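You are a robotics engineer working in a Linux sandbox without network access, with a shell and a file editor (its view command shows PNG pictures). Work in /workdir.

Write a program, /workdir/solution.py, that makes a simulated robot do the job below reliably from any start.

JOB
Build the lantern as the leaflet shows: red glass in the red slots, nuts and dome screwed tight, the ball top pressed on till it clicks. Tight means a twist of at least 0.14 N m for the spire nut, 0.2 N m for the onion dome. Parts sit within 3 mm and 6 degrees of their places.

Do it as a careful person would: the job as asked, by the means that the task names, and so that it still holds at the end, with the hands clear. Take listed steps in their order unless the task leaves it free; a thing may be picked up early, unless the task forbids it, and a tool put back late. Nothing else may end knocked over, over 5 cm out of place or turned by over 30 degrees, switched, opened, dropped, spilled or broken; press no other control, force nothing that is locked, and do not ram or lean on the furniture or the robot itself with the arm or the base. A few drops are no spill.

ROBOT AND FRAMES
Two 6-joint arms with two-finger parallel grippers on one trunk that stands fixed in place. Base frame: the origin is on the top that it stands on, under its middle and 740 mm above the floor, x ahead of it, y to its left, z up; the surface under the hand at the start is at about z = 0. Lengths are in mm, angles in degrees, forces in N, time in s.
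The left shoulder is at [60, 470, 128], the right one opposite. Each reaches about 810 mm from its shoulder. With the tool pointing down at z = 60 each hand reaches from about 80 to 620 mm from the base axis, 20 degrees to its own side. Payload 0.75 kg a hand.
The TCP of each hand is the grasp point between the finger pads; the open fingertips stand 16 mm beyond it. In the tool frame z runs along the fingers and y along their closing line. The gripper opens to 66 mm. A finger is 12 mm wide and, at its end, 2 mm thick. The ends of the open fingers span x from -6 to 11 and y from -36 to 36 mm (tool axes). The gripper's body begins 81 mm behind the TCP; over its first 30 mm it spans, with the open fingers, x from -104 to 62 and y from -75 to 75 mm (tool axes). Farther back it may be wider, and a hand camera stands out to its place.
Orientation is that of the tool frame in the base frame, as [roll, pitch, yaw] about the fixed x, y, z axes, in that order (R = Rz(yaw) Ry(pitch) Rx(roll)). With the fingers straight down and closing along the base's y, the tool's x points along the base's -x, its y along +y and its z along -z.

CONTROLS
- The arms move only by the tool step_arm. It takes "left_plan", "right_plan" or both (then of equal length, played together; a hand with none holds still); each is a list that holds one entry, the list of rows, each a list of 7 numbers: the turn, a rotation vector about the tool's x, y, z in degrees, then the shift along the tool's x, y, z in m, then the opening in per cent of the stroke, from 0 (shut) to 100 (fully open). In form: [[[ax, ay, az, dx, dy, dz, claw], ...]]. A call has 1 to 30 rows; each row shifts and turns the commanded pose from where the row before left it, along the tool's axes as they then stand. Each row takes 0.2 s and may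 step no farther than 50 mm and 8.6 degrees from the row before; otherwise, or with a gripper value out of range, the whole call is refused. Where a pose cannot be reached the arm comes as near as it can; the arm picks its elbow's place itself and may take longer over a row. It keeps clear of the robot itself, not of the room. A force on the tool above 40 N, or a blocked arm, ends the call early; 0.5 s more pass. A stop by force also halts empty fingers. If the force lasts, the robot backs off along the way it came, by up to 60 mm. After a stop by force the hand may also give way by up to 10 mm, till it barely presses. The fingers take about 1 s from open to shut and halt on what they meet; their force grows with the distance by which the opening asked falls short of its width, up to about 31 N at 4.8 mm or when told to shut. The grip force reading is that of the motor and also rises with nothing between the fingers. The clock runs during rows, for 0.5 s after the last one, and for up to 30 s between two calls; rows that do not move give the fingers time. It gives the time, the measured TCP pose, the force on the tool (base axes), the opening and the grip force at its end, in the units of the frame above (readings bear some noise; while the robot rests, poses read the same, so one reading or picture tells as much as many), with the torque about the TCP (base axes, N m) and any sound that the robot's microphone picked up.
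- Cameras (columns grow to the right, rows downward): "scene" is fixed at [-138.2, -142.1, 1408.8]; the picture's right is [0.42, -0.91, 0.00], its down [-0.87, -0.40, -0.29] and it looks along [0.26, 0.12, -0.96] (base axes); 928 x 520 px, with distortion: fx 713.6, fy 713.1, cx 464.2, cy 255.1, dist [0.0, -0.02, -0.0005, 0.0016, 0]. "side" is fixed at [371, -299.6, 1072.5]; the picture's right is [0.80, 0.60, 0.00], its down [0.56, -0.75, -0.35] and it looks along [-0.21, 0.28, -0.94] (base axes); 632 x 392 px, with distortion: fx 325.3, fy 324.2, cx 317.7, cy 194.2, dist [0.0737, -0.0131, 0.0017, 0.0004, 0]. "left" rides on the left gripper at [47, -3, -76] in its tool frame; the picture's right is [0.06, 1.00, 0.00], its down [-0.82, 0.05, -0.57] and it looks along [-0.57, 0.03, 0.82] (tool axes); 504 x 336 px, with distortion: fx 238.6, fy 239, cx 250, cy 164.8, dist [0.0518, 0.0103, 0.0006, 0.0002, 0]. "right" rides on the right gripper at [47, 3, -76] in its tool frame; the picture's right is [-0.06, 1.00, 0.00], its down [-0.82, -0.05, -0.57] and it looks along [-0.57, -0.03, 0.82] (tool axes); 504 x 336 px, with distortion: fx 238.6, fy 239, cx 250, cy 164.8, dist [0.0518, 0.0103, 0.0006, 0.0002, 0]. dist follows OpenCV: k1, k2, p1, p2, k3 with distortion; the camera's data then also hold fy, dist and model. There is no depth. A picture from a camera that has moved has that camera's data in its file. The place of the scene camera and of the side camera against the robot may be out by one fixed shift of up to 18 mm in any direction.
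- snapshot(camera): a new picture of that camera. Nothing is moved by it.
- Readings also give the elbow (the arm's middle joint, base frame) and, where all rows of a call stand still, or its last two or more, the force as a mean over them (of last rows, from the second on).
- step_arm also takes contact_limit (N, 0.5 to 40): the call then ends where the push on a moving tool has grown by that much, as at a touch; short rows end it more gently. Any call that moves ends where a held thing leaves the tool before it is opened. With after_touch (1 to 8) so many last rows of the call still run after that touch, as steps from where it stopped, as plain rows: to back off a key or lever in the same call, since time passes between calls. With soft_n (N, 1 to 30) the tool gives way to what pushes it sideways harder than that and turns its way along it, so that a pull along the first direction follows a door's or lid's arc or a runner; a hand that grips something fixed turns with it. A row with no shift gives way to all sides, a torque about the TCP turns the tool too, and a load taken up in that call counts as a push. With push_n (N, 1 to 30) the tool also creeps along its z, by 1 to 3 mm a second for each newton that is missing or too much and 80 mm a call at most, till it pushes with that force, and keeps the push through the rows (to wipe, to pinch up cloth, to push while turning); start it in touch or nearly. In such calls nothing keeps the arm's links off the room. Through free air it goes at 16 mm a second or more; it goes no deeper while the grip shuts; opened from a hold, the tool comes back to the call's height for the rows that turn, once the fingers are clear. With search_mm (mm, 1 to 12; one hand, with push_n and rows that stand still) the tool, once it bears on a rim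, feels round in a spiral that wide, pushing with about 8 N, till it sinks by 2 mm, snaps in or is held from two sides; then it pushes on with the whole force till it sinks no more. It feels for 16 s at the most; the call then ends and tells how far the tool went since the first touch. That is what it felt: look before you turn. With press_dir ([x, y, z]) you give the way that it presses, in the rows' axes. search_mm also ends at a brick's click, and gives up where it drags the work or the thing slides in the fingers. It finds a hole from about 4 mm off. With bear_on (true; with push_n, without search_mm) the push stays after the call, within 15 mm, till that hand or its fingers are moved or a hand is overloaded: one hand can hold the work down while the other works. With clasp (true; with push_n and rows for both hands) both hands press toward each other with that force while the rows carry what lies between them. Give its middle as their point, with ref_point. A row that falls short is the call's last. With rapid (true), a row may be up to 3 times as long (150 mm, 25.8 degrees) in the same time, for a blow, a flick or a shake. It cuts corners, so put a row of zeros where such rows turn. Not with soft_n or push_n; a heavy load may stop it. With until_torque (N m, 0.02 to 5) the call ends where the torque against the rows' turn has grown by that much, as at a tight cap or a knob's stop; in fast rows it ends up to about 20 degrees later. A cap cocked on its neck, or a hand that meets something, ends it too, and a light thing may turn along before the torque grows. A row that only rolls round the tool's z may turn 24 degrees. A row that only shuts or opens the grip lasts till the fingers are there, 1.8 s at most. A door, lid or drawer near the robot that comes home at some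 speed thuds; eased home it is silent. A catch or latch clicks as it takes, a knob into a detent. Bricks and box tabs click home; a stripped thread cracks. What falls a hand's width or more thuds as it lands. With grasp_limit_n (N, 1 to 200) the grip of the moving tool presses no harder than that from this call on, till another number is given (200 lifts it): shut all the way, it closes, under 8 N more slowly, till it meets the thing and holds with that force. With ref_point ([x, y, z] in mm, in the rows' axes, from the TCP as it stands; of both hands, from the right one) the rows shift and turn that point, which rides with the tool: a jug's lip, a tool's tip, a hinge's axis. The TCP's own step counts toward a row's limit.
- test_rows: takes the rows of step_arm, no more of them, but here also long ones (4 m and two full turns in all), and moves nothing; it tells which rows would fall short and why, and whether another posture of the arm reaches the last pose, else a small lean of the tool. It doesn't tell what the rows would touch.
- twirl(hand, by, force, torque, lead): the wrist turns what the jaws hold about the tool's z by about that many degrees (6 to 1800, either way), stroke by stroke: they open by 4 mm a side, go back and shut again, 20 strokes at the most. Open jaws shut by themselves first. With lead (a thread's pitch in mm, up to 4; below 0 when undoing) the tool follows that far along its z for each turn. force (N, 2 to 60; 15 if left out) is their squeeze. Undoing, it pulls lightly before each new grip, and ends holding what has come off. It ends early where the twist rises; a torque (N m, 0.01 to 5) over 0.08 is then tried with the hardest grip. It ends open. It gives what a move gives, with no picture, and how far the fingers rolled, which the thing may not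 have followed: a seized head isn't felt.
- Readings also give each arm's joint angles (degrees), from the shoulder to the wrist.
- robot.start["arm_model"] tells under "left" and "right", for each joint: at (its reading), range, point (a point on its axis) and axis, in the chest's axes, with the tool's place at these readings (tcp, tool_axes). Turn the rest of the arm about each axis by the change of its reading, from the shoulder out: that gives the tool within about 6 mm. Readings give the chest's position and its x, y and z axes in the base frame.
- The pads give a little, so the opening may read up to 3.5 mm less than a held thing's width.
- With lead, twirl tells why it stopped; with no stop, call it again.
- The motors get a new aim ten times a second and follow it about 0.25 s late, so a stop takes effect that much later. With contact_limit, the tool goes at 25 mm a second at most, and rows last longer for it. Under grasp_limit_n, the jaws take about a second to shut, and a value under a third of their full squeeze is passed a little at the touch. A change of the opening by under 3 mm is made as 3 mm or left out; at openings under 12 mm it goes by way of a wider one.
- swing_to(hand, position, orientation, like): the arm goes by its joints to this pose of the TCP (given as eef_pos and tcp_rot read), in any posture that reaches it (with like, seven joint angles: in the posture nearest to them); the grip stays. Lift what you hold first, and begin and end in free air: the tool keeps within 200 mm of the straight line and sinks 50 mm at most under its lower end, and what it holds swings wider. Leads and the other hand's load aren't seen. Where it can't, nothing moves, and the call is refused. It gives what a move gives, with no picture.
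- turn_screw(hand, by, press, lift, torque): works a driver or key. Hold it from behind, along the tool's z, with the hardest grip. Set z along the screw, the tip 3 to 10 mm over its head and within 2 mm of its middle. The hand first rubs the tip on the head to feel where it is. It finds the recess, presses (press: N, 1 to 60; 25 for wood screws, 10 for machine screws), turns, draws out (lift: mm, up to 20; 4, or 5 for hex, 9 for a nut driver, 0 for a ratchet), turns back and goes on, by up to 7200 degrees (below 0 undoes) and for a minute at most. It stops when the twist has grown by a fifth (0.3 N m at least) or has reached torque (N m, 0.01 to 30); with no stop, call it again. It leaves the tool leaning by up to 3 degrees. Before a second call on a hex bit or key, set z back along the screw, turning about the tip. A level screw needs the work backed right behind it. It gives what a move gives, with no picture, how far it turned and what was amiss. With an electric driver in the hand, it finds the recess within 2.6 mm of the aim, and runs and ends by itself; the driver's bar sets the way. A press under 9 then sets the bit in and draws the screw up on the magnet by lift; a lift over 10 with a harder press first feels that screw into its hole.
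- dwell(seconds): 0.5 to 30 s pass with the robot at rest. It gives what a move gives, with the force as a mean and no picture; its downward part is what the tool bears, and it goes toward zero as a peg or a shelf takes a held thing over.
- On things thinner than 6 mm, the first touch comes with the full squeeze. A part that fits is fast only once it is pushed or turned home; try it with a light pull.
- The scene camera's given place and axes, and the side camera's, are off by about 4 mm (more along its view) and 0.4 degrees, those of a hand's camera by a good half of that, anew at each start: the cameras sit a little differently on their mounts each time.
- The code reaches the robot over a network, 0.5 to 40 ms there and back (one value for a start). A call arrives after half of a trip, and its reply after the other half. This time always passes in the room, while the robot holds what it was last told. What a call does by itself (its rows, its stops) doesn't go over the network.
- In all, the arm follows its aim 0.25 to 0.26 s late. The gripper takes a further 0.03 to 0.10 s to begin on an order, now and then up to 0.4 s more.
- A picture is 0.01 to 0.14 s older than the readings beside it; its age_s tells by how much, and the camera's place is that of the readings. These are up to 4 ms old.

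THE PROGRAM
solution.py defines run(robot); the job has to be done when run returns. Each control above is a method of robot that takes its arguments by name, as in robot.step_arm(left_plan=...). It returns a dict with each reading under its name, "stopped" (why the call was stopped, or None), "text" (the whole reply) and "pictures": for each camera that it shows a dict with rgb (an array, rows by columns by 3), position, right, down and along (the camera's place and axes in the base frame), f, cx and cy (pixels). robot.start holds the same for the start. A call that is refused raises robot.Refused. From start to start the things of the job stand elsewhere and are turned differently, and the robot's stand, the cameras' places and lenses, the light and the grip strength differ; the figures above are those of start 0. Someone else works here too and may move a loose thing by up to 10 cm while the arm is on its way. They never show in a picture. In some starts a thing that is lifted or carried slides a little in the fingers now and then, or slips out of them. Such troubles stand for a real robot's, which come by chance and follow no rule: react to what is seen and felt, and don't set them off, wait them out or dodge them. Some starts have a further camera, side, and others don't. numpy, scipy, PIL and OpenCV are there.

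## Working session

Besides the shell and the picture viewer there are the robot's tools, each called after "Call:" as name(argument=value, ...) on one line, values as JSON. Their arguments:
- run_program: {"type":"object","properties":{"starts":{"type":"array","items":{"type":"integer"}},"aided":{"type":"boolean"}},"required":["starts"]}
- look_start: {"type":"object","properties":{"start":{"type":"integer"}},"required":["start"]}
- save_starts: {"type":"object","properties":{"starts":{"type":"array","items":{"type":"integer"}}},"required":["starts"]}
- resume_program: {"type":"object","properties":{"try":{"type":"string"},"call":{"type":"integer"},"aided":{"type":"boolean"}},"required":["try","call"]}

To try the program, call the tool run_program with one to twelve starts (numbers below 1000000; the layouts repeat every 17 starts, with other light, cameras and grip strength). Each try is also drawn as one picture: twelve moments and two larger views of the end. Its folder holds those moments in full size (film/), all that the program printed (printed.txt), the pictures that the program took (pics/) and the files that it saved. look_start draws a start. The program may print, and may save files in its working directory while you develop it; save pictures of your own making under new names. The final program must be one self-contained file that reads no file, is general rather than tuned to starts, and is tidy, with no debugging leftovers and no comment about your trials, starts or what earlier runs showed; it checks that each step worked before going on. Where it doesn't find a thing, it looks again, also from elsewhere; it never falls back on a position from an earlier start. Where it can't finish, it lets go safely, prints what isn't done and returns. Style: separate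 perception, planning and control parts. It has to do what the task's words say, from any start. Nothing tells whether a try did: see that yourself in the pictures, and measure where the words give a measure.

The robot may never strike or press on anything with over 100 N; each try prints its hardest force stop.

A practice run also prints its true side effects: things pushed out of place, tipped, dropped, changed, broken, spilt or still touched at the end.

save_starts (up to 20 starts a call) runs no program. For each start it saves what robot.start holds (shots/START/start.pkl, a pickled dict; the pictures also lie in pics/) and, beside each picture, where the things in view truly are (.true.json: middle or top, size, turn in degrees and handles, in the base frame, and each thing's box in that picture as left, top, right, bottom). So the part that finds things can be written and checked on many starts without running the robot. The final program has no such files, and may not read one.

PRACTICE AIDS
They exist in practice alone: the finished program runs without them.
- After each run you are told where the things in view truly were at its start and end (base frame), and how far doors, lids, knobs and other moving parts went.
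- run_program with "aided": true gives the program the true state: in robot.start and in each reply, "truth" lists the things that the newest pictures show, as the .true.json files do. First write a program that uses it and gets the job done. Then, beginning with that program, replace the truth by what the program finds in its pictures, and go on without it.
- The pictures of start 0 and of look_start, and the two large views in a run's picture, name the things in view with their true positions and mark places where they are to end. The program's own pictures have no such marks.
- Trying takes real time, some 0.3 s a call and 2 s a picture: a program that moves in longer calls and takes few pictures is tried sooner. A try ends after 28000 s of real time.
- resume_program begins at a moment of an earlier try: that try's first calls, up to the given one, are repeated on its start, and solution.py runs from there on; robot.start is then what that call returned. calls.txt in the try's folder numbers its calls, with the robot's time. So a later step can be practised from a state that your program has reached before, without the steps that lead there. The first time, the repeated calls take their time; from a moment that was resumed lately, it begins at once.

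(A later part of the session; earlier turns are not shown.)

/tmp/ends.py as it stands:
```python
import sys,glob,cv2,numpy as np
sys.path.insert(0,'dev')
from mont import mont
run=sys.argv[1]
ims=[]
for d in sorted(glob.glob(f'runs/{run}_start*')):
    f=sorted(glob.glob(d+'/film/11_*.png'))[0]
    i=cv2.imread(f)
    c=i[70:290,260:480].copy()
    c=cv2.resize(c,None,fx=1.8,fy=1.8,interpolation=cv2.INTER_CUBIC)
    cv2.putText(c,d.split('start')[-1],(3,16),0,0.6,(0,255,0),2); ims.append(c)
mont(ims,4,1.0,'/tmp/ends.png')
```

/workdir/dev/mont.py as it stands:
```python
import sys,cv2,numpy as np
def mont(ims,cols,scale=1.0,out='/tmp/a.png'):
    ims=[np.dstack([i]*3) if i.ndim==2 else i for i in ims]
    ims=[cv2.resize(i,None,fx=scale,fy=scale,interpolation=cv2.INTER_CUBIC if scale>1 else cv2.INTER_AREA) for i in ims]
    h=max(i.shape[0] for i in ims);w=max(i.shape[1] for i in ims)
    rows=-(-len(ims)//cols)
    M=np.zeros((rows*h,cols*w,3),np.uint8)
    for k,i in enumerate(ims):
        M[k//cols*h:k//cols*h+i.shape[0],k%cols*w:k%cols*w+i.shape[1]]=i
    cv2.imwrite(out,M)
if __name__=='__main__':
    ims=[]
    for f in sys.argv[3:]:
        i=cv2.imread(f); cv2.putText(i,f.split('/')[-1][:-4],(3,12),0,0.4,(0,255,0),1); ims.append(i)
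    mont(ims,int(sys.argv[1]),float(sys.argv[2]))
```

Call:
run_program(starts=[138,139,140,141,142,143,144,145,146,147,148,149], aided=false)

```text
start 138: the program ran to its end; ended at 1377 s after 1076 calls; force stops 0; side effects: none; picture: runs/051_start138/film.png
truly, at the start (base frame, mm): lantern base middle [266.0, -19.0, 63.0], turned -93.0 degrees; candle socket middle [398.0, -93.0, 14.0], turned 98.0 degrees; short candle middle [165.0, -350.0, 29.0], turned -128.0 degrees; lantern column middle [248.0, 364.0, 60.0], turned -80.0 degrees; pierced brass panel middle [377.0, 369.0, 59.0], turned -29.0 degrees; lantern column middle [257.0, 314.0, 60.0], turned -80.0 degrees; red glass panel middle [379.0, 219.0, 59.0], turned -29.0 degrees; lantern column middle [266.0, 265.0, 60.0], turned -80.0 degrees; pierced brass panel middle [377.0, 319.0, 59.0], turned -29.0 degrees; lantern column middle [275.0, 216.0, 60.0], turned -80.0 degrees; red glass panel middle [379.0, 169.0, 59.0], turned -29.0 degrees; lantern column middle [284.0, 167.0, 60.0], turned -80.0 degrees; pierced brass panel middle [378.0, 269.0, 59.0], turned -29.0 degrees; lantern column middle [293.0, 118.0, 60.0], turned -80.0 degrees; red glass panel middle [380.0, 119.0, 59.0], turned -29.0 degrees; lantern roof middle [301.0, -295.0, 14.0], turned -89.0 degrees
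truly, at the end (base frame, mm): lantern base middle [265.0, -19.0, 63.0], turned -94.0 degrees; candle socket middle [265.0, -19.0, 30.0], turned -171.0 degrees; short candle middle [265.0, -18.0, 57.0], turned -104.0 degrees; lantern column middle [268.0, 43.0, 64.0], turned -109.0 degrees; pierced brass panel middle [293.0, 26.0, 63.0], turned -34.0 degrees; lantern column middle [214.0, 15.0, 64.0], turned -122.0 degrees; red glass panel middle [242.0, 29.0, 63.0], turned 27.0 degrees; lantern column middle [321.0, 8.0, 64.0], turned -93.0 degrees; pierced brass panel middle [211.0, -17.0, 63.0], turned -94.0 degrees; lantern column middle [209.0, -47.0, 64.0], turned -108.0 degrees; red glass panel middle [319.0, -23.0, 63.0], turned -93.0 degrees; lantern column middle [316.0, -54.0, 64.0], turned -63.0 degrees; pierced brass panel middle [288.0, -68.0, 63.0], turned -153.0 degrees; lantern column middle [261.0, -81.0, 64.0], turned -94.0 degrees; red glass panel middle [233.0, -66.0, 63.0], turned -34.0 degrees; lantern roof middle [265.0, -18.0, 126.0], turned -94.0 degrees
Trouble: the socket is not where it was.
The lantern is built.

start 139: the program ran to its end; ended at 1453 s after 1141 calls; force stops 0; side effects: none; picture: runs/051_start139/film.png
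truly, at the start (base frame, mm): lantern base middle [289.0, -57.0, 63.0], turned -94.0 degrees; candle socket middle [137.0, -193.0, 14.0], turned -69.0 degrees; short candle middle [403.0, 50.0, 29.0], turned 24.0 degrees; lantern column middle [300.0, 351.0, 60.0], turned -94.0 degrees; pierced brass panel middle [391.0, 373.0, 59.0], turned -23.0 degrees; lantern column middle [296.0, 301.0, 60.0], turned -94.0 degrees; red glass panel middle [409.0, 224.0, 59.0], turned -23.0 degrees; lantern column middle [293.0, 251.0, 60.0], turned -94.0 degrees; pierced brass panel middle [397.0, 323.0, 59.0], turned -23.0 degrees; lantern column middle [289.0, 202.0, 60.0], turned -94.0 degrees; red glass panel middle [415.0, 174.0, 59.0], turned -23.0 degrees; lantern column middle [286.0, 152.0, 60.0], turned -94.0 degrees; pierced brass panel middle [403.0, 274.0, 59.0], turned -23.0 degrees; lantern column middle [282.0, 102.0, 60.0], turned -94.0 degrees; red glass panel middle [421.0, 125.0, 59.0], turned -23.0 degrees; lantern roof middle [274.0, -342.0, 14.0], turned -1.0 degrees
truly, at the end (base frame, mm): lantern base middle [289.0, -57.0, 63.0], turned -94.0 degrees; candle socket middle [289.0, -57.0, 30.0], turned -119.0 degrees; lantern column middle [293.0, 5.0, 64.0], turned -137.0 degrees; pierced brass panel middle [319.0, -13.0, 63.0], turned -34.0 degrees; lantern column middle [237.0, -23.0, 64.0], turned -143.0 degrees; red glass panel middle [266.0, -12.0, 63.0], turned 26.0 degrees; lantern column middle [345.0, -30.0, 64.0], turned -109.0 degrees; pierced brass panel middle [236.0, -53.0, 63.0], turned -94.0 degrees; lantern column middle [233.0, -85.0, 64.0], turned -125.0 degrees; red glass panel middle [342.0, -63.0, 63.0], turned -94.0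 degrees; lantern column middle [340.0, -93.0, 64.0], turned -108.0 degrees; pierced brass panel middle [311.0, -104.0, 63.0], turned -154.0 degrees; lantern column middle [285.0, -119.0, 64.0], turned -109.0 degrees; red glass panel middle [258.0, -101.0, 63.0], turned -34.0 degrees; lantern roof middle [289.0, -58.0, 126.0], turned 26.0 degrees; spire nut middle [293.0, 4.0, 129.0], turned -120.0 degrees
Trouble: the nut is not where it was.
The lantern is built.

start 140: the program ran to its end; ended at 1631 s after 1229 calls; force stops 0; side effects: none; picture: runs/051_start140/film.png
truly, at the start (base frame, mm): lantern base middle [287.0, -30.0, 63.0], turned -90.0 degrees; candle socket middle [410.0, -54.0, 14.0], turned -37.0 degrees; short candle middle [470.0, -367.0, 29.0], turned 70.0 degrees; lantern column middle [255.0, 371.0, 60.0], turned -87.0 degrees; pierced brass panel middle [448.0, 321.0, 59.0], turned -29.0 degrees; lantern column middle [257.0, 321.0, 60.0], turned -87.0 degrees; red glass panel middle [451.0, 171.0, 59.0], turned -29.0 degrees; lantern column middle [260.0, 271.0, 60.0], turned -87.0 degrees; pierced brass panel middle [449.0, 271.0, 59.0], turned -29.0 degrees; lantern column middle [263.0, 221.0, 60.0], turned -87.0 degrees; red glass panel middle [453.0, 121.0, 59.0], turned -29.0 degrees; lantern column middle [265.0, 171.0, 60.0], turned -87.0 degrees; pierced brass panel middle [450.0, 221.0, 59.0], turned -29.0 degrees; lantern column middle [268.0, 121.0, 60.0], turned -87.0 degrees; red glass panel middle [454.0, 71.0, 59.0], turned -29.0 degrees; lantern roof middle [278.0, -294.0, 14.0], turned 57.0 degrees
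truly, at the end (base frame, mm): lantern base middle [286.0, -30.0, 63.0], turned -90.0 degrees; candle socket middle [286.0, -30.0, 30.0], turned -37.0 degrees; short candle middle [286.0, -29.0, 57.0], turned 112.0 degrees; lantern column middle [285.0, 32.0, 64.0], turned -101.0 degrees; pierced brass panel middle [311.0, 17.0, 63.0], turned -30.0 degrees; lantern column middle [233.0, 1.0, 64.0], turned -115.0 degrees; red glass panel middle [258.0, 19.0, 63.0], turned -150.0 degrees; lantern column middle [340.0, 0.0, 64.0], turned -97.0 degrees; pierced brass panel middle [232.0, -29.0, 63.0], turned -90.0 degrees; lantern column middle [232.0, -62.0, 64.0], turned -103.0 degrees; red glass panel middle [339.0, -30.0, 63.0], turned -90.0 degrees; lantern column middle [340.0, -62.0, 64.0], turned -90.0 degrees; pierced brass panel middle [311.0, -75.0, 63.0], turned -150.0 degrees; lantern column middle [286.0, -93.0, 64.0], turned -104.0 degrees; red glass panel middle [257.0, -78.0, 63.0], turned -30.0 degrees; lantern roof middle [285.0, -29.0, 126.0], turned 30.0 degrees
The left arm stopped: stopped in row 4 (left hand): the held thing left the tool; the commanded pose is now the measured one
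Trouble: the column is not in the left hand.
Trouble: the panel is not where it was put.
Trouble: the nut is not where it was.
The right arm stopped: stopped in row 5 (right hand): the held thing left the tool; the commanded pose is now the measured one
Trouble: the right arm was stopped on its way.
The lantern is built.

start 141: the program ran to its end; ended at 1369 s after 1142 calls; force stops 0; side effects: none; picture: runs/051_start141/film.png
truly, at the start (base frame, mm): lantern base middle [247.0, -27.0, 63.0], turned -89.0 degrees; candle socket middle [512.0, -415.0, 14.0], turned 11.0 degrees; short candle middle [388.0, -121.0, 29.0], turned -100.0 degrees; lantern column middle [130.0, 351.0, 60.0], turned -62.0 degrees; pierced brass panel middle [373.0, 370.0, 59.0], turned -24.0 degrees; lantern column middle [153.0, 307.0, 60.0], turned -62.0 degrees; red glass panel middle [388.0, 221.0, 59.0], turned -24.0 degrees; lantern column middle [176.0, 263.0, 60.0], turned -62.0 degrees; pierced brass panel middle [378.0, 320.0, 59.0], turned -24.0 degrees; lantern column middle [199.0, 219.0, 60.0], turned -62.0 degrees; red glass panel middle [394.0, 171.0, 59.0], turned -24.0 degrees; lantern column middle [223.0, 174.0, 60.0], turned -62.0 degrees; pierced brass panel middle [383.0, 270.0, 59.0], turned -24.0 degrees; lantern column middle [246.0, 130.0, 60.0], turned -62.0 degrees; red glass panel middle [399.0, 121.0, 59.0], turned -24.0 degrees; lantern roof middle [261.0, -277.0, 14.0], turned -84.0 degrees
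truly, at the end (base frame, mm): lantern base middle [247.0, -26.0, 63.0], turned -89.0 degrees; candle socket middle [247.0, -26.0, 30.0], turned 69.0 degrees; lantern column middle [246.0, 36.0, 64.0], turned -13.0 degrees; pierced brass panel middle [272.0, 21.0, 63.0], turned -29.0 degrees; lantern column middle [193.0, 4.0, 64.0], turned -73.0 degrees; red glass panel middle [220.0, 20.0, 63.0], turned -149.0 degrees; lantern column middle [300.0, 5.0, 64.0], turned -60.0 degrees; pierced brass panel middle [195.0, -27.0, 63.0], turned -89.0 degrees; lantern column middle [193.0, -59.0, 64.0], turned -74.0 degrees; red glass panel middle [300.0, -26.0, 63.0], turned -89.0 degrees; lantern column middle [301.0, -57.0, 64.0], turned -59.0 degrees; pierced brass panel middle [274.0, -73.0, 63.0], turned -149.0 degrees; lantern column middle [248.0, -89.0, 64.0], turned -63.0 degrees; red glass panel middle [222.0, -74.0, 63.0], turned -29.0 degrees; lantern roof middle [247.0, -26.0, 126.0], turned -89.0 degrees; spire nut middle [246.0, 36.0, 129.0], turned 148.0 degrees
The lantern is built.

start 142: the program ran to its end; ended at 1446 s after 1105 calls; force stops 0; side effects: none; picture: runs/051_start142/film.png
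truly, at the start (base frame, mm): lantern base middle [287.0, -30.0, 63.0], turned -90.0 degrees; candle socket middle [472.0, -152.0, 14.0], turned -131.0 degrees; short candle middle [433.0, -59.0, 29.0], turned -93.0 degrees; lantern column middle [225.0, 409.0, 60.0], turned -97.0 degrees; pierced brass panel middle [331.0, 350.0, 59.0], turned -7.0 degrees; lantern column middle [219.0, 360.0, 60.0], turned -97.0 degrees; red glass panel middle [391.0, 212.0, 59.0], turned -7.0 degrees; lantern column middle [213.0, 310.0, 60.0], turned -97.0 degrees; pierced brass panel middle [351.0, 304.0, 59.0], turned -7.0 degrees; lantern column middle [207.0, 260.0, 60.0], turned -97.0 degrees; red glass panel middle [411.0, 167.0, 59.0], turned -7.0 degrees; lantern column middle [201.0, 211.0, 60.0], turned -97.0 degrees; pierced brass panel middle [371.0, 258.0, 59.0], turned -7.0 degrees; lantern column middle [194.0, 161.0, 60.0], turned -97.0 degrees; red glass panel middle [431.0, 121.0, 59.0], turned -7.0 degrees; lantern roof middle [234.0, -356.0, 14.0], turned 118.0 degrees
truly, at the end (base frame, mm): lantern base middle [286.0, -33.0, 63.0], turned -92.0 degrees; lantern column middle [287.0, 29.0, 64.0], turned -135.0 degrees; pierced brass panel middle [315.0, 13.0, 63.0], turned -32.0 degrees; lantern column middle [233.0, 0.0, 64.0], turned -141.0 degrees; red glass panel middle [258.0, 16.0, 63.0], turned 28.0 degrees; lantern column middle [341.0, -4.0, 64.0], turned -107.0 degrees; pierced brass panel middle [232.0, -33.0, 63.0], turned -92.0 degrees; lantern column middle [231.0, -63.0, 64.0], turned -122.0 degrees; red glass panel middle [340.0, -36.0, 63.0], turned -92.0 degrees; lantern column middle [338.0, -66.0, 64.0], turned -91.0 degrees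; pierced brass panel middle [309.0, -79.0, 63.0], turned -152.0 degrees; lantern column middle [284.0, -95.0, 64.0], turned -107.0 degrees; red glass panel middle [258.0, -79.0, 63.0], turned -32.0 degrees; lantern roof middle [286.0, -32.0, 126.0], turned 148.0 degrees; spire nut middle [288.0, 29.0, 129.0], turned 152.0 degrees; spire nut middle [339.0, -66.0, 129.0], turned 164.0 degrees
Trouble: the panel is not where it was put.
Trouble: the nut is not where it was.
The lantern is built.

start 143: the program ran to its end; ended at 1420 s after 1120 calls; force stops 0; side effects: none; picture: runs/051_start143/film.png
truly, at the start (base frame, mm): lantern base middle [264.0, -9.0, 63.0], turned -105.0 degrees; candle socket middle [396.0, -276.0, 14.0], turned 180.0 degrees; short candle middle [136.0, 42.0, 29.0], turned 75.0 degrees; lantern column middle [192.0, 459.0, 60.0], turned -86.0 degrees; pierced brass panel middle [396.0, 432.0, 59.0], turned -35.0 degrees; lantern column middle [195.0, 409.0, 60.0], turned -86.0 degrees; red glass panel middle [383.0, 283.0, 59.0], turned -35.0 degrees; lantern column middle [199.0, 359.0, 60.0], turned -86.0 degrees; pierced brass panel middle [392.0, 382.0, 59.0], turned -35.0 degrees; lantern column middle [202.0, 309.0, 60.0], turned -86.0 degrees; red glass panel middle [379.0, 233.0, 59.0], turned -35.0 degrees; lantern column middle [205.0, 259.0, 60.0], turned -86.0 degrees; pierced brass panel middle [387.0, 332.0, 59.0], turned -35.0 degrees; lantern column middle [208.0, 209.0, 60.0], turned -86.0 degrees; red glass panel middle [374.0, 183.0, 59.0], turned -35.0 degrees; lantern roof middle [150.0, -308.0, 14.0], turned -107.0 degrees
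truly, at the end (base frame, mm): lantern base middle [263.0, -10.0, 63.0], turned -104.0 degrees; candle socket middle [264.0, -9.0, 30.0], turned -153.0 degrees; short candle middle [264.0, -9.0, 57.0], turned 45.0 degrees; lantern column middle [219.0, 33.0, 64.0], turned -104.0 degrees; pierced brass panel middle [211.0, 2.0, 63.0], turned -104.0 degrees; lantern column middle [278.0, 50.0, 64.0], turned -120.0 degrees; red glass panel middle [248.0, 42.0, 63.0], turned 15.0 degrees; lantern column middle [204.0, -27.0, 64.0], turned -116.0 degrees; pierced brass panel middle [301.0, 28.0, 63.0], turned -44.0 degrees; lantern column middle [323.0, 6.0, 64.0], turned -105.0 degrees; red glass panel middle [227.0, -49.0, 63.0], turned -44.0 degrees; lantern column middle [248.0, -70.0, 64.0], turned -102.0 degrees; pierced brass panel middle [277.0, -62.0, 63.0], turned -165.0 degrees; lantern column middle [308.0, -54.0, 64.0], turned -89.0 degrees; red glass panel middle [315.0, -23.0, 63.0], turned -104.0 degrees; lantern roof middle [264.0, -10.0, 126.0], turned 15.0 degrees
The right arm stopped: stopped in row 3 (right hand): the held thing left the tool; the commanded pose is now the measured one
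Trouble: the nut is not in the right hand.
Trouble: the panel is not where it was put.
The left arm stopped: stopped in row 3 (left hand): the held thing left the tool; the commanded pose is now the measured one
Trouble: the panel is not in the left hand.
The lantern is built.

start 144: the program ran to its end; ended at 1272 s after 1042 calls; force stops 0; side effects: none; picture: runs/051_start144/film.png
truly, at the start (base frame, mm): lantern base middle [264.0, -51.0, 63.0], turned -108.0 degrees; candle socket middle [449.0, -252.0, 14.0], turned -155.0 degrees; short candle middle [419.0, -118.0, 29.0], turned 29.0 degrees; lantern column middle [268.0, 368.0, 60.0], turned -97.0 degrees; pierced brass panel middle [370.0, 376.0, 59.0], turned -33.0 degrees; lantern column middle [262.0, 318.0, 60.0], turned -97.0 degrees; red glass panel middle [363.0, 226.0, 59.0], turned -33.0 degrees; lantern column middle [257.0, 268.0, 60.0], turned -97.0 degrees; pierced brass panel middle [368.0, 326.0, 59.0], turned -33.0 degrees; lantern column middle [251.0, 219.0, 60.0], turned -97.0 degrees; red glass panel middle [361.0, 176.0, 59.0], turned -33.0 degrees; lantern column middle [245.0, 169.0, 60.0], turned -97.0 degrees; pierced brass panel middle [365.0, 276.0, 59.0], turned -33.0 degrees; lantern column middle [240.0, 119.0, 60.0], turned -97.0 degrees; red glass panel middle [358.0, 126.0, 59.0], turned -33.0 degrees; lantern roof middle [307.0, -429.0, 14.0], turned -74.0 degrees
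truly, at the end (base frame, mm): lantern base middle [262.0, -53.0, 63.0], turned -108.0 degrees; candle socket middle [263.0, -53.0, 30.0], turned -141.0 degrees; short candle middle [263.0, -52.0, 57.0], turned 25.0 degrees; lantern column middle [221.0, -7.0, 64.0], turned -154.0 degrees; pierced brass panel middle [211.0, -36.0, 63.0], turned -108.0 degrees; lantern column middle [281.0, 6.0, 64.0], turned -124.0 degrees; red glass panel middle [251.0, -1.0, 63.0], turned 12.0 degrees; lantern column middle [202.0, -67.0, 64.0], turned -124.0 degrees; pierced brass panel middle [303.0, -18.0, 63.0], turned -48.0 degrees; lantern column middle [324.0, -40.0, 64.0], turned -108.0 degrees; red glass panel middle [223.0, -90.0, 63.0], turned -48.0 degrees; lantern column middle [243.0, -112.0, 64.0], turned -108.0 degrees; pierced brass panel middle [274.0, -105.0, 63.0], turned -168.0 degrees; lantern column middle [303.0, -99.0, 64.0], turned -107.0 degrees; red glass panel middle [316.0, -69.0, 63.0], turned -108.0 degrees; lantern roof middle [263.0, -53.0, 126.0], turned 12.0 degrees
The lantern is built.

start 145: the program ran to its end; ended at 1376 s after 1053 calls; force stops 0; side effects: none; picture: runs/051_start145/film.png
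truly, at the start (base frame, mm): lantern base middle [209.0, 38.0, 63.0], turned -91.0 degrees; candle socket middle [59.0, -217.0, 14.0], turned -49.0 degrees; short candle middle [387.0, -124.0, 29.0], turned 2.0 degrees; lantern column middle [206.0, 444.0, 60.0], turned -90.0 degrees; pierced brass panel middle [297.0, 446.0, 59.0], turned -24.0 degrees; lantern column middle [206.0, 394.0, 60.0], turned -90.0 degrees; red glass panel middle [311.0, 297.0, 59.0], turned -24.0 degrees; lantern column middle [206.0, 344.0, 60.0], turned -90.0 degrees; pierced brass panel middle [301.0, 396.0, 59.0], turned -24.0 degrees; lantern column middle [205.0, 294.0, 60.0], turned -90.0 degrees; red glass panel middle [316.0, 247.0, 59.0], turned -24.0 degrees; lantern column middle [205.0, 244.0, 60.0], turned -90.0 degrees; pierced brass panel middle [306.0, 346.0, 59.0], turned -24.0 degrees; lantern column middle [205.0, 194.0, 60.0], turned -90.0 degrees; red glass panel middle [321.0, 197.0, 59.0], turned -24.0 degrees; lantern roof middle [269.0, -303.0, 14.0], turned 162.0 degrees
truly, at the end (base frame, mm): lantern base middle [205.0, 29.0, 63.0], turned -94.0 degrees; candle socket middle [205.0, 30.0, 30.0], turned -159.0 degrees; short candle middle [205.0, 30.0, 57.0], turned 44.0 degrees; lantern column middle [209.0, 91.0, 64.0], turned -110.0 degrees; pierced brass panel middle [235.0, 74.0, 63.0], turned -34.0 degrees; lantern column middle [154.0, 64.0, 64.0], turned -148.0 degrees; red glass panel middle [181.0, 77.0, 63.0], turned -154.0 degrees; lantern column middle [261.0, 57.0, 64.0], turned -110.0 degrees; pierced brass panel middle [152.0, 32.0, 63.0], turned -94.0 degrees; lantern column middle [149.0, 2.0, 64.0], turned -122.0 degrees; red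 glass panel middle [259.0, 24.0, 63.0], turned -94.0 degrees; lantern column middle [257.0, -6.0, 64.0], turned -94.0 degrees; pierced brass panel middle [226.0, -17.0, 63.0], turned -154.0 degrees; lantern column middle [200.0, -32.0, 64.0], turned -99.0 degrees; red glass panel middle [175.0, -15.0, 63.0], turned -34.0 degrees; lantern roof middle [205.0, 30.0, 126.0], turned -95.0 degrees
Trouble: the nut is not where it was.
The lantern is built.

start 146: the program ran to its end; ended at 1488 s after 1185 calls; force stops 0; side effects: none; picture: runs/051_start146/film.png
truly, at the start (base frame, mm): lantern base middle [267.0, -23.0, 63.0], turned -92.0 degrees; candle socket middle [102.0, -137.0, 14.0], turned 112.0 degrees; short candle middle [474.0, -49.0, 29.0], turned 92.0 degrees; lantern column middle [255.0, 381.0, 60.0], turned -93.0 degrees; pierced brass panel middle [400.0, 298.0, 59.0], turned -29.0 degrees; lantern column middle [253.0, 331.0, 60.0], turned -93.0 degrees; red glass panel middle [403.0, 148.0, 59.0], turned -29.0 degrees; lantern column middle [250.0, 281.0, 60.0], turned -93.0 degrees; pierced brass panel middle [401.0, 248.0, 59.0], turned -29.0 degrees; lantern column middle [248.0, 231.0, 60.0], turned -93.0 degrees; red glass panel middle [404.0, 98.0, 59.0], turned -29.0 degrees; lantern column middle [246.0, 181.0, 60.0], turned -93.0 degrees; pierced brass panel middle [402.0, 198.0, 59.0], turned -29.0 degrees; lantern column middle [244.0, 131.0, 60.0], turned -93.0 degrees; red glass panel middle [405.0, 48.0, 59.0], turned -29.0 degrees; lantern roof middle [267.0, -448.0, 14.0], turned 1.0 degrees
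truly, at the end (base frame, mm): lantern base middle [264.0, -26.0, 63.0], turned -94.0 degrees; candle socket middle [264.0, -26.0, 30.0], turned 92.0 degrees; lantern column middle [269.0, 36.0, 64.0], turned -140.0 degrees; lantern column middle [213.0, 8.0, 64.0], turned -142.0 degrees; red glass panel middle [240.0, 25.0, 63.0], turned 26.0 degrees; lantern column middle [320.0, 1.0, 64.0], turned -111.0 degrees; pierced brass panel middle [213.0, -22.0, 63.0], turned -94.0 degrees; lantern column middle [208.0, -54.0, 64.0], turned -118.0 degrees; red glass panel middle [318.0, -29.0, 63.0], turned -94.0 degrees; lantern column middle [316.0, -61.0, 64.0], turned -94.0 degrees; pierced brass panel middle [286.0, -73.0, 63.0], turned -154.0 degrees; lantern column middle [260.0, -88.0, 64.0], turned -108.0 degrees; red glass panel middle [235.0, -71.0, 63.0], turned -34.0 degrees; lantern roof middle [265.0, -26.0, 126.0], turned 26.0 degrees; spire nut middle [269.0, 36.0, 129.0], turned -172.0 degrees; spire nut middle [316.0, -61.0, 129.0], turned -127.0 degrees
The left arm stopped: stopped in row 3 (left hand): the held thing left the tool; the commanded pose is now the measured one
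Trouble: the panel is not in the left hand.
The lantern is built.

start 147: the program ran to its end; ended at 618 s after 455 calls; force stops 0; side effects: none; picture: runs/051_start147/film.png
truly, at the start (base frame, mm): lantern base middle [276.0, -49.0, 63.0], turned -82.0 degrees; candle socket middle [132.0, -223.0, 14.0], turned -175.0 degrees; short candle middle [436.0, -57.0, 29.0], turned 57.0 degrees; lantern column middle [181.0, 404.0, 60.0], turned -84.0 degrees; pierced brass panel middle [324.0, 408.0, 59.0], turned -31.0 degrees; lantern column middle [186.0, 354.0, 60.0], turned -84.0 degrees; red glass panel middle [322.0, 258.0, 59.0], turned -31.0 degrees; lantern column middle [191.0, 304.0, 60.0], turned -84.0 degrees; pierced brass panel middle [323.0, 358.0, 59.0], turned -31.0 degrees; lantern column middle [196.0, 254.0, 60.0], turned -84.0 degrees; red glass panel middle [322.0, 208.0, 59.0], turned -31.0 degrees; lantern column middle [201.0, 205.0, 60.0], turned -84.0 degrees; pierced brass panel middle [323.0, 308.0, 59.0], turned -31.0 degrees; lantern column middle [206.0, 155.0, 60.0], turned -84.0 degrees; red glass panel middle [321.0, 158.0, 59.0], turned -31.0 degrees; lantern roof middle [264.0, -408.0, 14.0], turned 56.0 degrees
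truly, at the end (base frame, mm): lantern base middle [276.0, -49.0, 63.0], turned -82.0 degrees; candle socket middle [276.0, -49.0, 30.0], turned -121.0 degrees; short candle middle [276.0, -48.0, 57.0], turned 81.0 degrees; lantern column middle [111.0, 76.0, 8.0], turned 180.0 degrees; pierced brass panel middle [324.0, 408.0, 59.0], turned -31.0 degrees; lantern column middle [218.0, -26.0, 64.0], turned -113.0 degrees; red glass panel middle [322.0, 258.0, 59.0], turned -31.0 degrees; lantern column middle [325.0, -12.0, 64.0], turned -98.0 degrees; pierced brass panel middle [323.0, 358.0, 59.0], turned -31.0 degrees; lantern column middle [227.0, -87.0, 64.0], turned -101.0 degrees; red glass panel middle [322.0, 208.0, 59.0], turned -31.0 degrees; lantern column middle [333.0, -73.0, 64.0], turned -82.0 degrees; pierced brass panel middle [323.0, 309.0, 59.0], turned -31.0 degrees; lantern column middle [284.0, -110.0, 64.0], turned -113.0 degrees; red glass panel middle [321.0, 158.0, 59.0], turned -31.0 degrees; lantern roof middle [264.0, -408.0, 14.0], turned 56.0 degrees
The left arm stopped: stopped in row 4 (left hand): the held thing left the tool; the commanded pose is now the measured one
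Trouble: the column is not in the left hand.
The left arm stopped: stopped in row 5 (left hand): the held thing left the tool; the commanded pose is now the measured one
Trouble: the left arm was stopped on its way.
Trouble: the column is not between the right fingers.
Trouble: the column is not between the right fingers.
Trouble: the column is not where it was.
Trouble: the column is not between the right fingers.
Trouble: the column is not where it was.
Trouble: the column is not between the right fingers.
Trouble: the column is not where it was.
Trouble: the column is not between the right fingers.
Trouble: the column is not between the right fingers.
Trouble: a pose is out of the right arm's reach.
Stopped: the column can't be fitted.
Not fitted: column, panel, panel, panel, panel, panel, panel, roof, dome, ball, nut, nut, nut

start 148: the program ran to its end; ended at 1476 s after 1190 calls; force stops 0; side effects: none; picture: runs/051_start148/film.png
truly, at the start (base frame, mm): lantern base middle [291.0, -51.0, 63.0], turned -90.0 degrees; candle socket middle [125.0, -321.0, 14.0], turned 51.0 degrees; short candle middle [517.0, -370.0, 29.0], turned 144.0 degrees; lantern column middle [145.0, 327.0, 60.0], turned -69.0 degrees; pierced brass panel middle [358.0, 390.0, 59.0], turned -18.0 degrees; lantern column middle [163.0, 281.0, 60.0], turned -69.0 degrees; red glass panel middle [389.0, 243.0, 59.0], turned -18.0 degrees; lantern column middle [181.0, 234.0, 60.0], turned -69.0 degrees; pierced brass panel middle [368.0, 341.0, 59.0], turned -18.0 degrees; lantern column middle [199.0, 187.0, 60.0], turned -69.0 degrees; red glass panel middle [399.0, 194.0, 59.0], turned -18.0 degrees; lantern column middle [217.0, 141.0, 60.0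], turned -69.0 degrees; pierced brass panel middle [378.0, 292.0, 59.0], turned -18.0 degrees; lantern column middle [235.0, 94.0, 60.0], turned -69.0 degrees; red glass panel middle [409.0, 145.0, 59.0], turned -18.0 degrees; lantern roof middle [333.0, -287.0, 14.0], turned -87.0 degrees
truly, at the end (base frame, mm): lantern base middle [289.0, -51.0, 63.0], turned -92.0 degrees; candle socket middle [290.0, -51.0, 30.0], turned 78.0 degrees; short candle middle [290.0, -50.0, 57.0], turned -169.0 degrees; lantern column middle [291.0, 11.0, 64.0], turned -64.0 degrees; pierced brass panel middle [318.0, -3.0, 63.0], turned -32.0 degrees; lantern column middle [237.0, -17.0, 64.0], turned -88.0 degrees; red glass panel middle [264.0, -4.0, 63.0], turned 28.0 degrees; lantern column middle [343.0, -22.0, 64.0], turned -63.0 degrees; pierced brass panel middle [235.0, -48.0, 63.0], turned -92.0 degrees; lantern column middle [234.0, -80.0, 64.0], turned -74.0 degrees; red glass panel middle [343.0, -53.0, 63.0], turned -92.0 degrees; lantern column middle [342.0, -85.0, 64.0], turned -94.0 degrees; pierced brass panel middle [316.0, -100.0, 63.0], turned -152.0 degrees; lantern column middle [287.0, -112.0, 64.0], turned -92.0 degrees; red glass panel middle [261.0, -97.0, 63.0], turned -32.0 degrees; lantern roof middle [289.0, -51.0, 126.0], turned -93.0 degrees
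Trouble: the panel is not where it was put.
Trouble: the panel is not where it was put.
The lantern is built.

start 149: the program ran to its end; ended at 1340 s after 1127 calls; force stops 0; side effects: none; picture: runs/051_start149/film.png
truly, at the start (base frame, mm): lantern base middle [229.0, -54.0, 63.0], turned -102.0 degrees; candle socket middle [558.0, -321.0, 14.0], turned 9.0 degrees; short candle middle [410.0, -6.0, 29.0], turned 93.0 degrees; lantern column middle [133.0, 337.0, 60.0], turned -98.0 degrees; pierced brass panel middle [343.0, 357.0, 59.0], turned -52.0 degrees; lantern column middle [126.0, 288.0, 60.0], turned -98.0 degrees; red glass panel middle [288.0, 218.0, 59.0], turned -52.0 degrees; lantern column middle [119.0, 238.0, 60.0], turned -98.0 degrees; pierced brass panel middle [325.0, 311.0, 59.0], turned -52.0 degrees; lantern column middle [112.0, 189.0, 60.0], turned -98.0 degrees; red glass panel middle [269.0, 172.0, 59.0], turned -52.0 degrees; lantern column middle [105.0, 139.0, 60.0], turned -98.0 degrees; pierced brass panel middle [306.0, 265.0, 59.0], turned -52.0 degrees; lantern column middle [98.0, 90.0, 60.0], turned -98.0 degrees; red glass panel middle [250.0, 125.0, 59.0], turned -52.0 degrees; lantern roof middle [247.0, -329.0, 14.0], turned -96.0 degrees
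truly, at the end (base frame, mm): lantern base middle [227.0, -57.0, 63.0], turned -100.0 degrees; candle socket middle [227.0, -57.0, 30.0], turned 121.0 degrees; short candle middle [226.0, -56.0, 57.0], turned 85.0 degrees; lantern column middle [237.0, 4.0, 64.0], turned -25.0 degrees; pierced brass panel middle [261.0, -16.0, 63.0], turned -40.0 degrees; lantern column middle [179.0, -18.0, 64.0], turned -100.0 degrees; red glass panel middle [209.0, -9.0, 63.0], turned -160.0 degrees; lantern column middle [285.0, -36.0, 64.0], turned -85.0 degrees; pierced brass panel middle [173.0, -49.0, 63.0], turned -100.0 degrees; lantern column middle [169.0, -79.0, 64.0], turned -88.0 degrees; red glass panel middle [279.0, -66.0, 63.0], turned -100.0 degrees; lantern column middle [274.0, -96.0, 64.0], turned -131.0 degrees; pierced brass panel middle [246.0, -107.0, 63.0], turned -160.0 degrees; lantern column middle [216.0, -118.0, 64.0], turned -164.0 degrees; red glass panel middle [195.0, -97.0, 63.0], turned -40.0 degrees; lantern roof middle [226.0, -57.0, 126.0], turned -100.0 degrees
The lantern is built.
```

```bash
cd /workdir && cmp solution.py /tmp/clean_051.py && echo same && python3 /tmp/ends.py 051 && ls runs/051_start147 | head -30 && cat runs/051_start147/printed.txt
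```

```text
same
calls.txt
film
film.png
pics
printed.txt
solution.py
The left arm stopped: stopped in row 4 (left hand): the held thing left the tool; the commanded pose is now the measured one
Trouble: the column is not in the left hand.
The left arm stopped: stopped in row 5 (left hand): the held thing left the tool; the commanded pose is now the measured one
Trouble: the left arm was stopped on its way.
Trouble: the column is not between the right fingers.
Trouble: the column is not between the right fingers.
Trouble: the column is not where it was.
Trouble: the column is not between the right fingers.
Trouble: the column is not where it was.
Trouble: the column is not between the right fingers.
Trouble: the column is not where it was.
Trouble: the column is not between the right fingers.
Trouble: the column is not between the right fingers.
Trouble: a pose is out of the right arm's reach.
Stopped: the column can't be fitted.
Not fitted: column, panel, panel, panel, panel, panel, panel, roof, dome, ball, nut, nut, nut
```

View /tmp/ends.png

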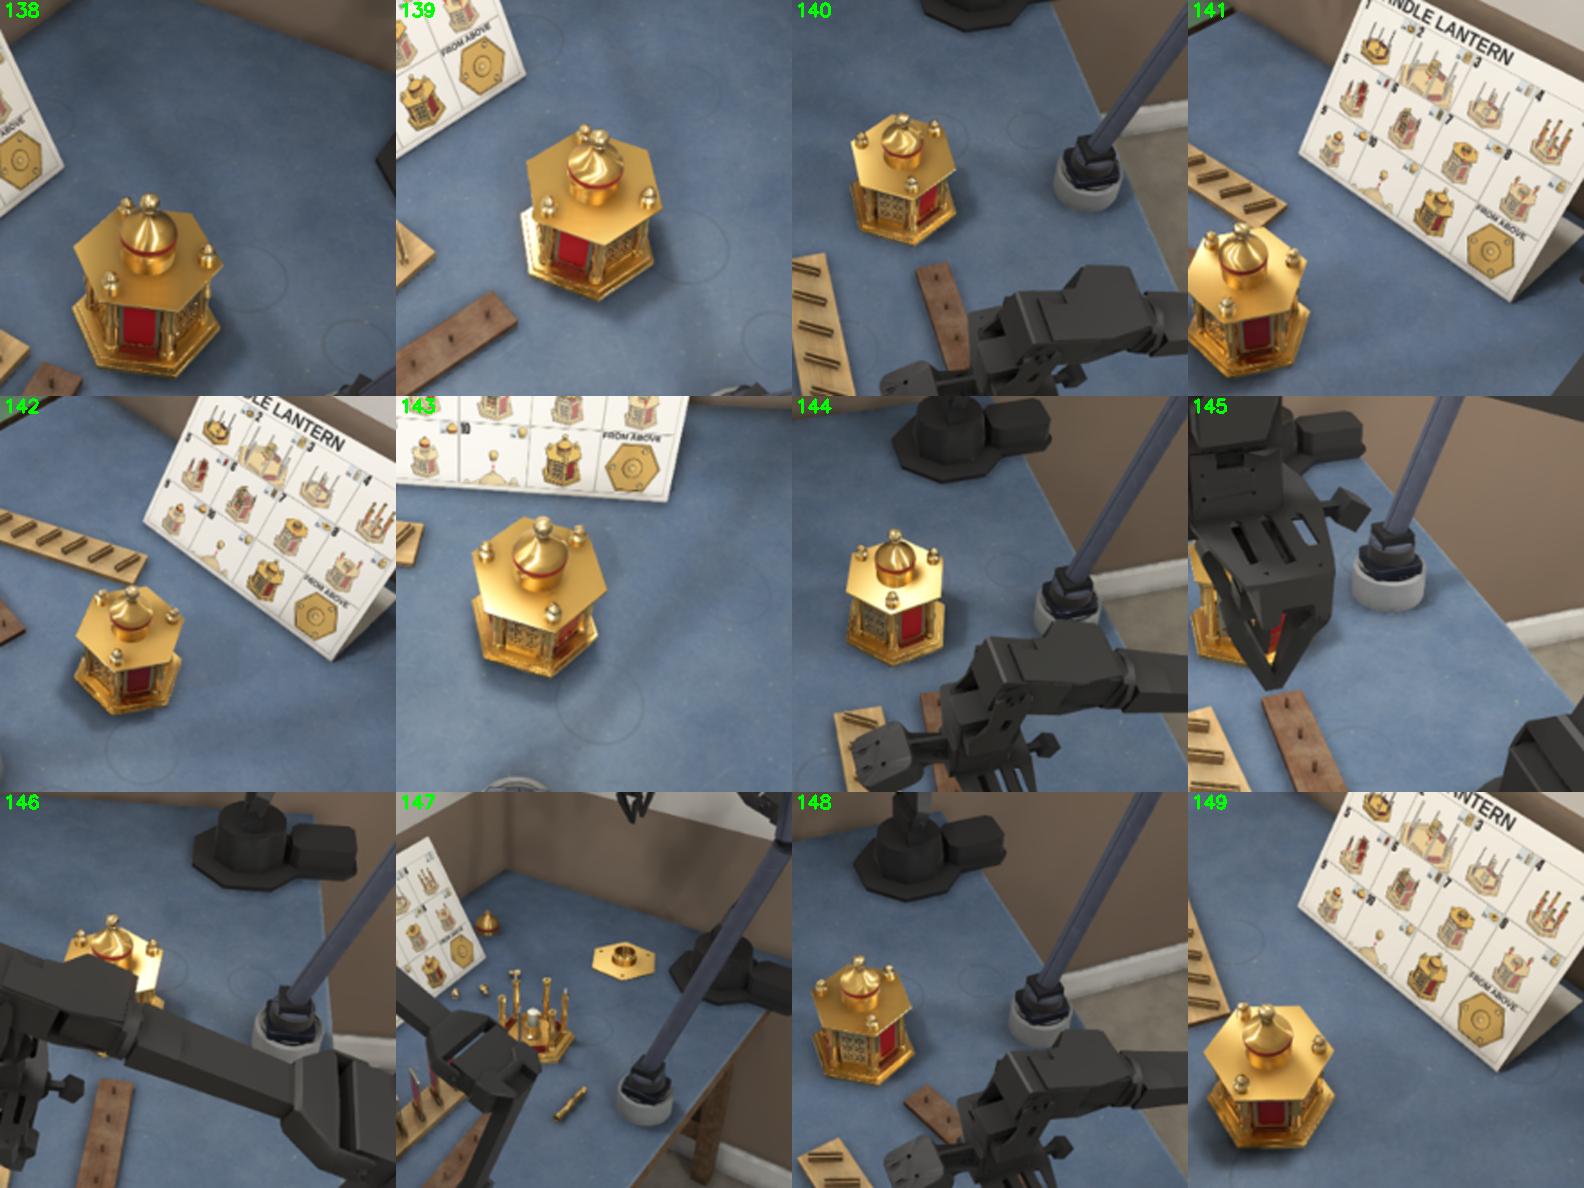

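View /workdir/runs/051_start146/film.png

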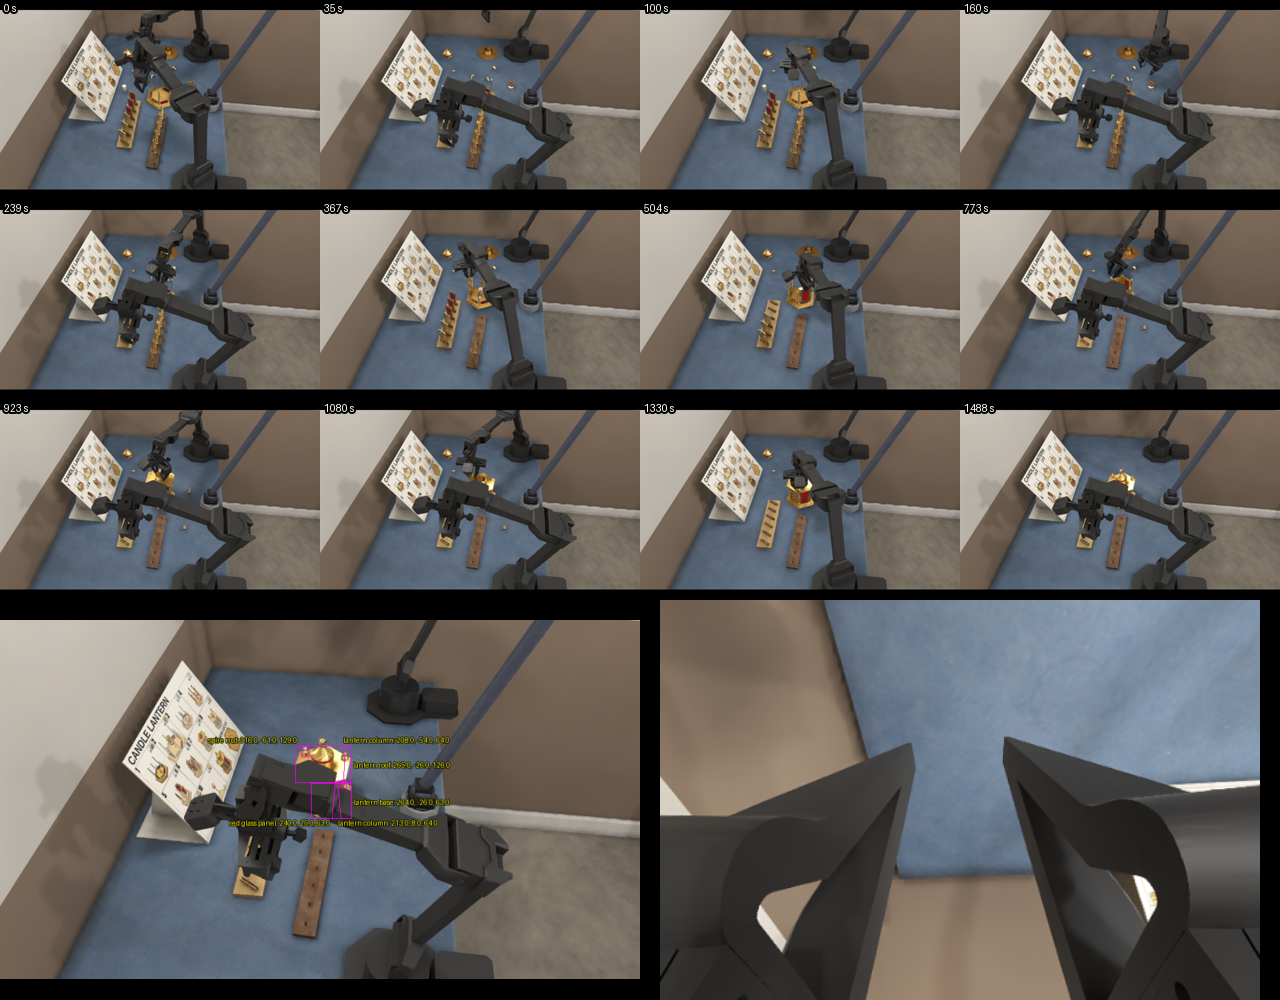

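```bash
cd /workdir && cat runs/051_start146/printed.txt; echo; wc -l runs/051_start147/calls.txt; ls runs/051_start147/pics | wc -l; ls runs/051_start147/pics | grep png | tail -80 | tr '\n' ' '; echo; tail -n 150 runs/051_start147/calls.txt | cut -c1-130
```

```text
The left arm stopped: stopped in row 3 (left hand): the held thing left the tool; the commanded pose is now the measured one
Trouble: the panel is not in the left hand.
The lantern is built.

455 runs/051_start147/calls.txt
250
112_right.png 115_right.png 117_right.png 120_right.png 122_right.png 124_right.png 127_right.png 135_right.png 148_right.png 151_right.png 154_right.png 161_right.png 171_right.png 173_right.png 176_right.png 183_right.png 188_left.png 189_right.png 200_right.png 204_left.png 207_left.png 212_left.png 217_right.png 218_left.png 237_left.png 240_left.png 243_left.png 253_left.png 255_left.png 257_left.png 259_left.png 262_left.png 265_left.png 270_left.png 274_right.png 275_left.png 293_left.png 297_left.png 300_left.png 305_left.png 308_left.png 320_left.png 322_left.png 325_left.png 330_left.png 333_left.png 346_left.png 348_left.png 351_left.png 356_left.png 363_left.png 365_left.png 367_left.png 369_left.png 371_left.png 373_left.png 375_left.png 378_left.png 380_left.png 382_left.png 384_left.png 387_left.png 398_left.png 400_right.png 403_right.png 410_right.png 413_right.png 424_right.png 428_right.png 431_right.png 441_right.png 444_right.png 447_right.png 459_right.png 462_right.png 465_right.png 468_right.png 478_right.png 481_right.png 490_right.png 
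306 438.7 s step_arm
307 440.1 s step_arm
308 440.1 s snapshot
309 444.5 s step_arm
310 444.5 s snapshot
311 446.3 s step_arm
312 447.2 s step_arm
313 447.3 s snapshot
314 448.1 s step_arm
315 448.8 s step_arm
316 450.2 s step_arm
317 451.5 s step_arm
318 451.6 s snapshot
319 453.7 s step_arm
320 454.4 s swing_to
321 455.6 s step_arm
322 456.9 s step_arm
323 458.5 s step_arm
324 458.5 s snapshot
325 461.1 s step_arm
326 461.1 s snapshot
327 463.4 s step_arm
328 463.4 s snapshot
329 466.3 s step_arm
330 466.4 s snapshot
331 468.9 s step_arm
332 468.9 s snapshot
333 471.5 s step_arm
334 471.6 s snapshot
335 474.4 s step_arm
336 474.4 s snapshot
337 481.9 s step_arm
338 481.9 s snapshot
339 484.3 s step_arm
340 484.3 s snapshot
341 487.3 s step_arm
342 487.4 s snapshot
343 494.1 s step_arm
344 494.1 s snapshot
345 496.0 s step_arm
346 496.9 s step_arm
347 496.9 s snapshot
348 497.8 s step_arm
349 498.5 s step_arm
350 499.2 s step_arm
351 500.0 s step_arm
352 500.7 s step_arm
353 501.4 s step_arm
354 502.8 s step_arm
355 503.9 s step_arm
356 510.7 s step_arm
357 510.7 s snapshot
358 515.2 s step_arm
359 515.2 s snapshot
360 517.1 s step_arm
361 518.0 s step_arm
362 518.1 s snapshot
363 519.1 s step_arm
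364 519.9 s step_arm
365 521.2 s step_arm
366 522.3 s step_arm
367 523.7 s step_arm
368 524.8 s step_arm
369 524.9 s snapshot
370 526.7 s step_arm
371 527.6 s step_arm
372 527.7 s snapshot
373 528.8 s step_arm
374 529.5 s step_arm
375 530.2 s step_arm
376 531.0 s step_arm
377 531.7 s step_arm
378 532.5 s step_arm
379 533.8 s step_arm
380 534.9 s step_arm
381 535.9 s step_arm
382 537.5 s step_arm
383 537.5 s snapshot
384 538.4 s step_arm
385 539.8 s step_arm
386 539.8 s snapshot
387 541.7 s step_arm
388 542.6 s step_arm
389 542.6 s snapshot
390 543.7 s step_arm
391 544.4 s step_arm
392 545.1 s step_arm
393 545.9 s step_arm
394 546.6 s step_arm
395 548.0 s step_arm
396 549.1 s step_arm
397 550.0 s step_arm
398 552.3 s step_arm
399 552.3 s snapshot
400 553.5 s step_arm
401 555.7 s step_arm
402 555.7 s snapshot
403 557.4 s step_arm
404 558.4 s step_arm
405 558.5 s snapshot
406 559.5 s step_arm
407 560.3 s step_arm
408 561.0 s step_arm
409 561.7 s step_arm
410 562.5 s step_arm
411 563.2 s step_arm
412 564.5 s step_arm
413 565.7 s step_arm
414 567.0 s step_arm
415 569.5 s step_arm
416 569.5 s snapshot
417 571.2 s step_arm
418 572.1 s step_arm
419 572.1 s snapshot
420 573.6 s step_arm
421 575.2 s step_arm
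422 575.2 s snapshot
423 576.9 s step_arm
424 577.8 s step_arm
425 577.9 s snapshot
426 578.7 s step_arm
427 579.5 s step_arm
428 580.2 s step_arm
429 580.9 s step_arm
430 581.7 s step_arm
431 583.0 s step_arm
432 584.1 s step_arm
433 585.5 s step_arm
434 587.3 s step_arm
435 587.3 s snapshot
436 589.0 s step_arm
437 589.9 s step_arm
438 590.0 s snapshot
439 590.8 s step_arm
440 591.5 s step_arm
441 592.3 s step_arm
442 593.6 s step_arm
443 594.7 s step_arm
444 595.7 s step_arm
445 597.4 s step_arm
446 597.4 s snapshot
447 601.3 s step_arm
448 607.4 s step_arm
449 608.9 s step_arm
450 609.9 s step_arm
451 610.6 s step_arm
452 611.3 s step_arm
453 612.5 s step_arm
454 613.8 s step_arm
455 617.9 s step_arm
```

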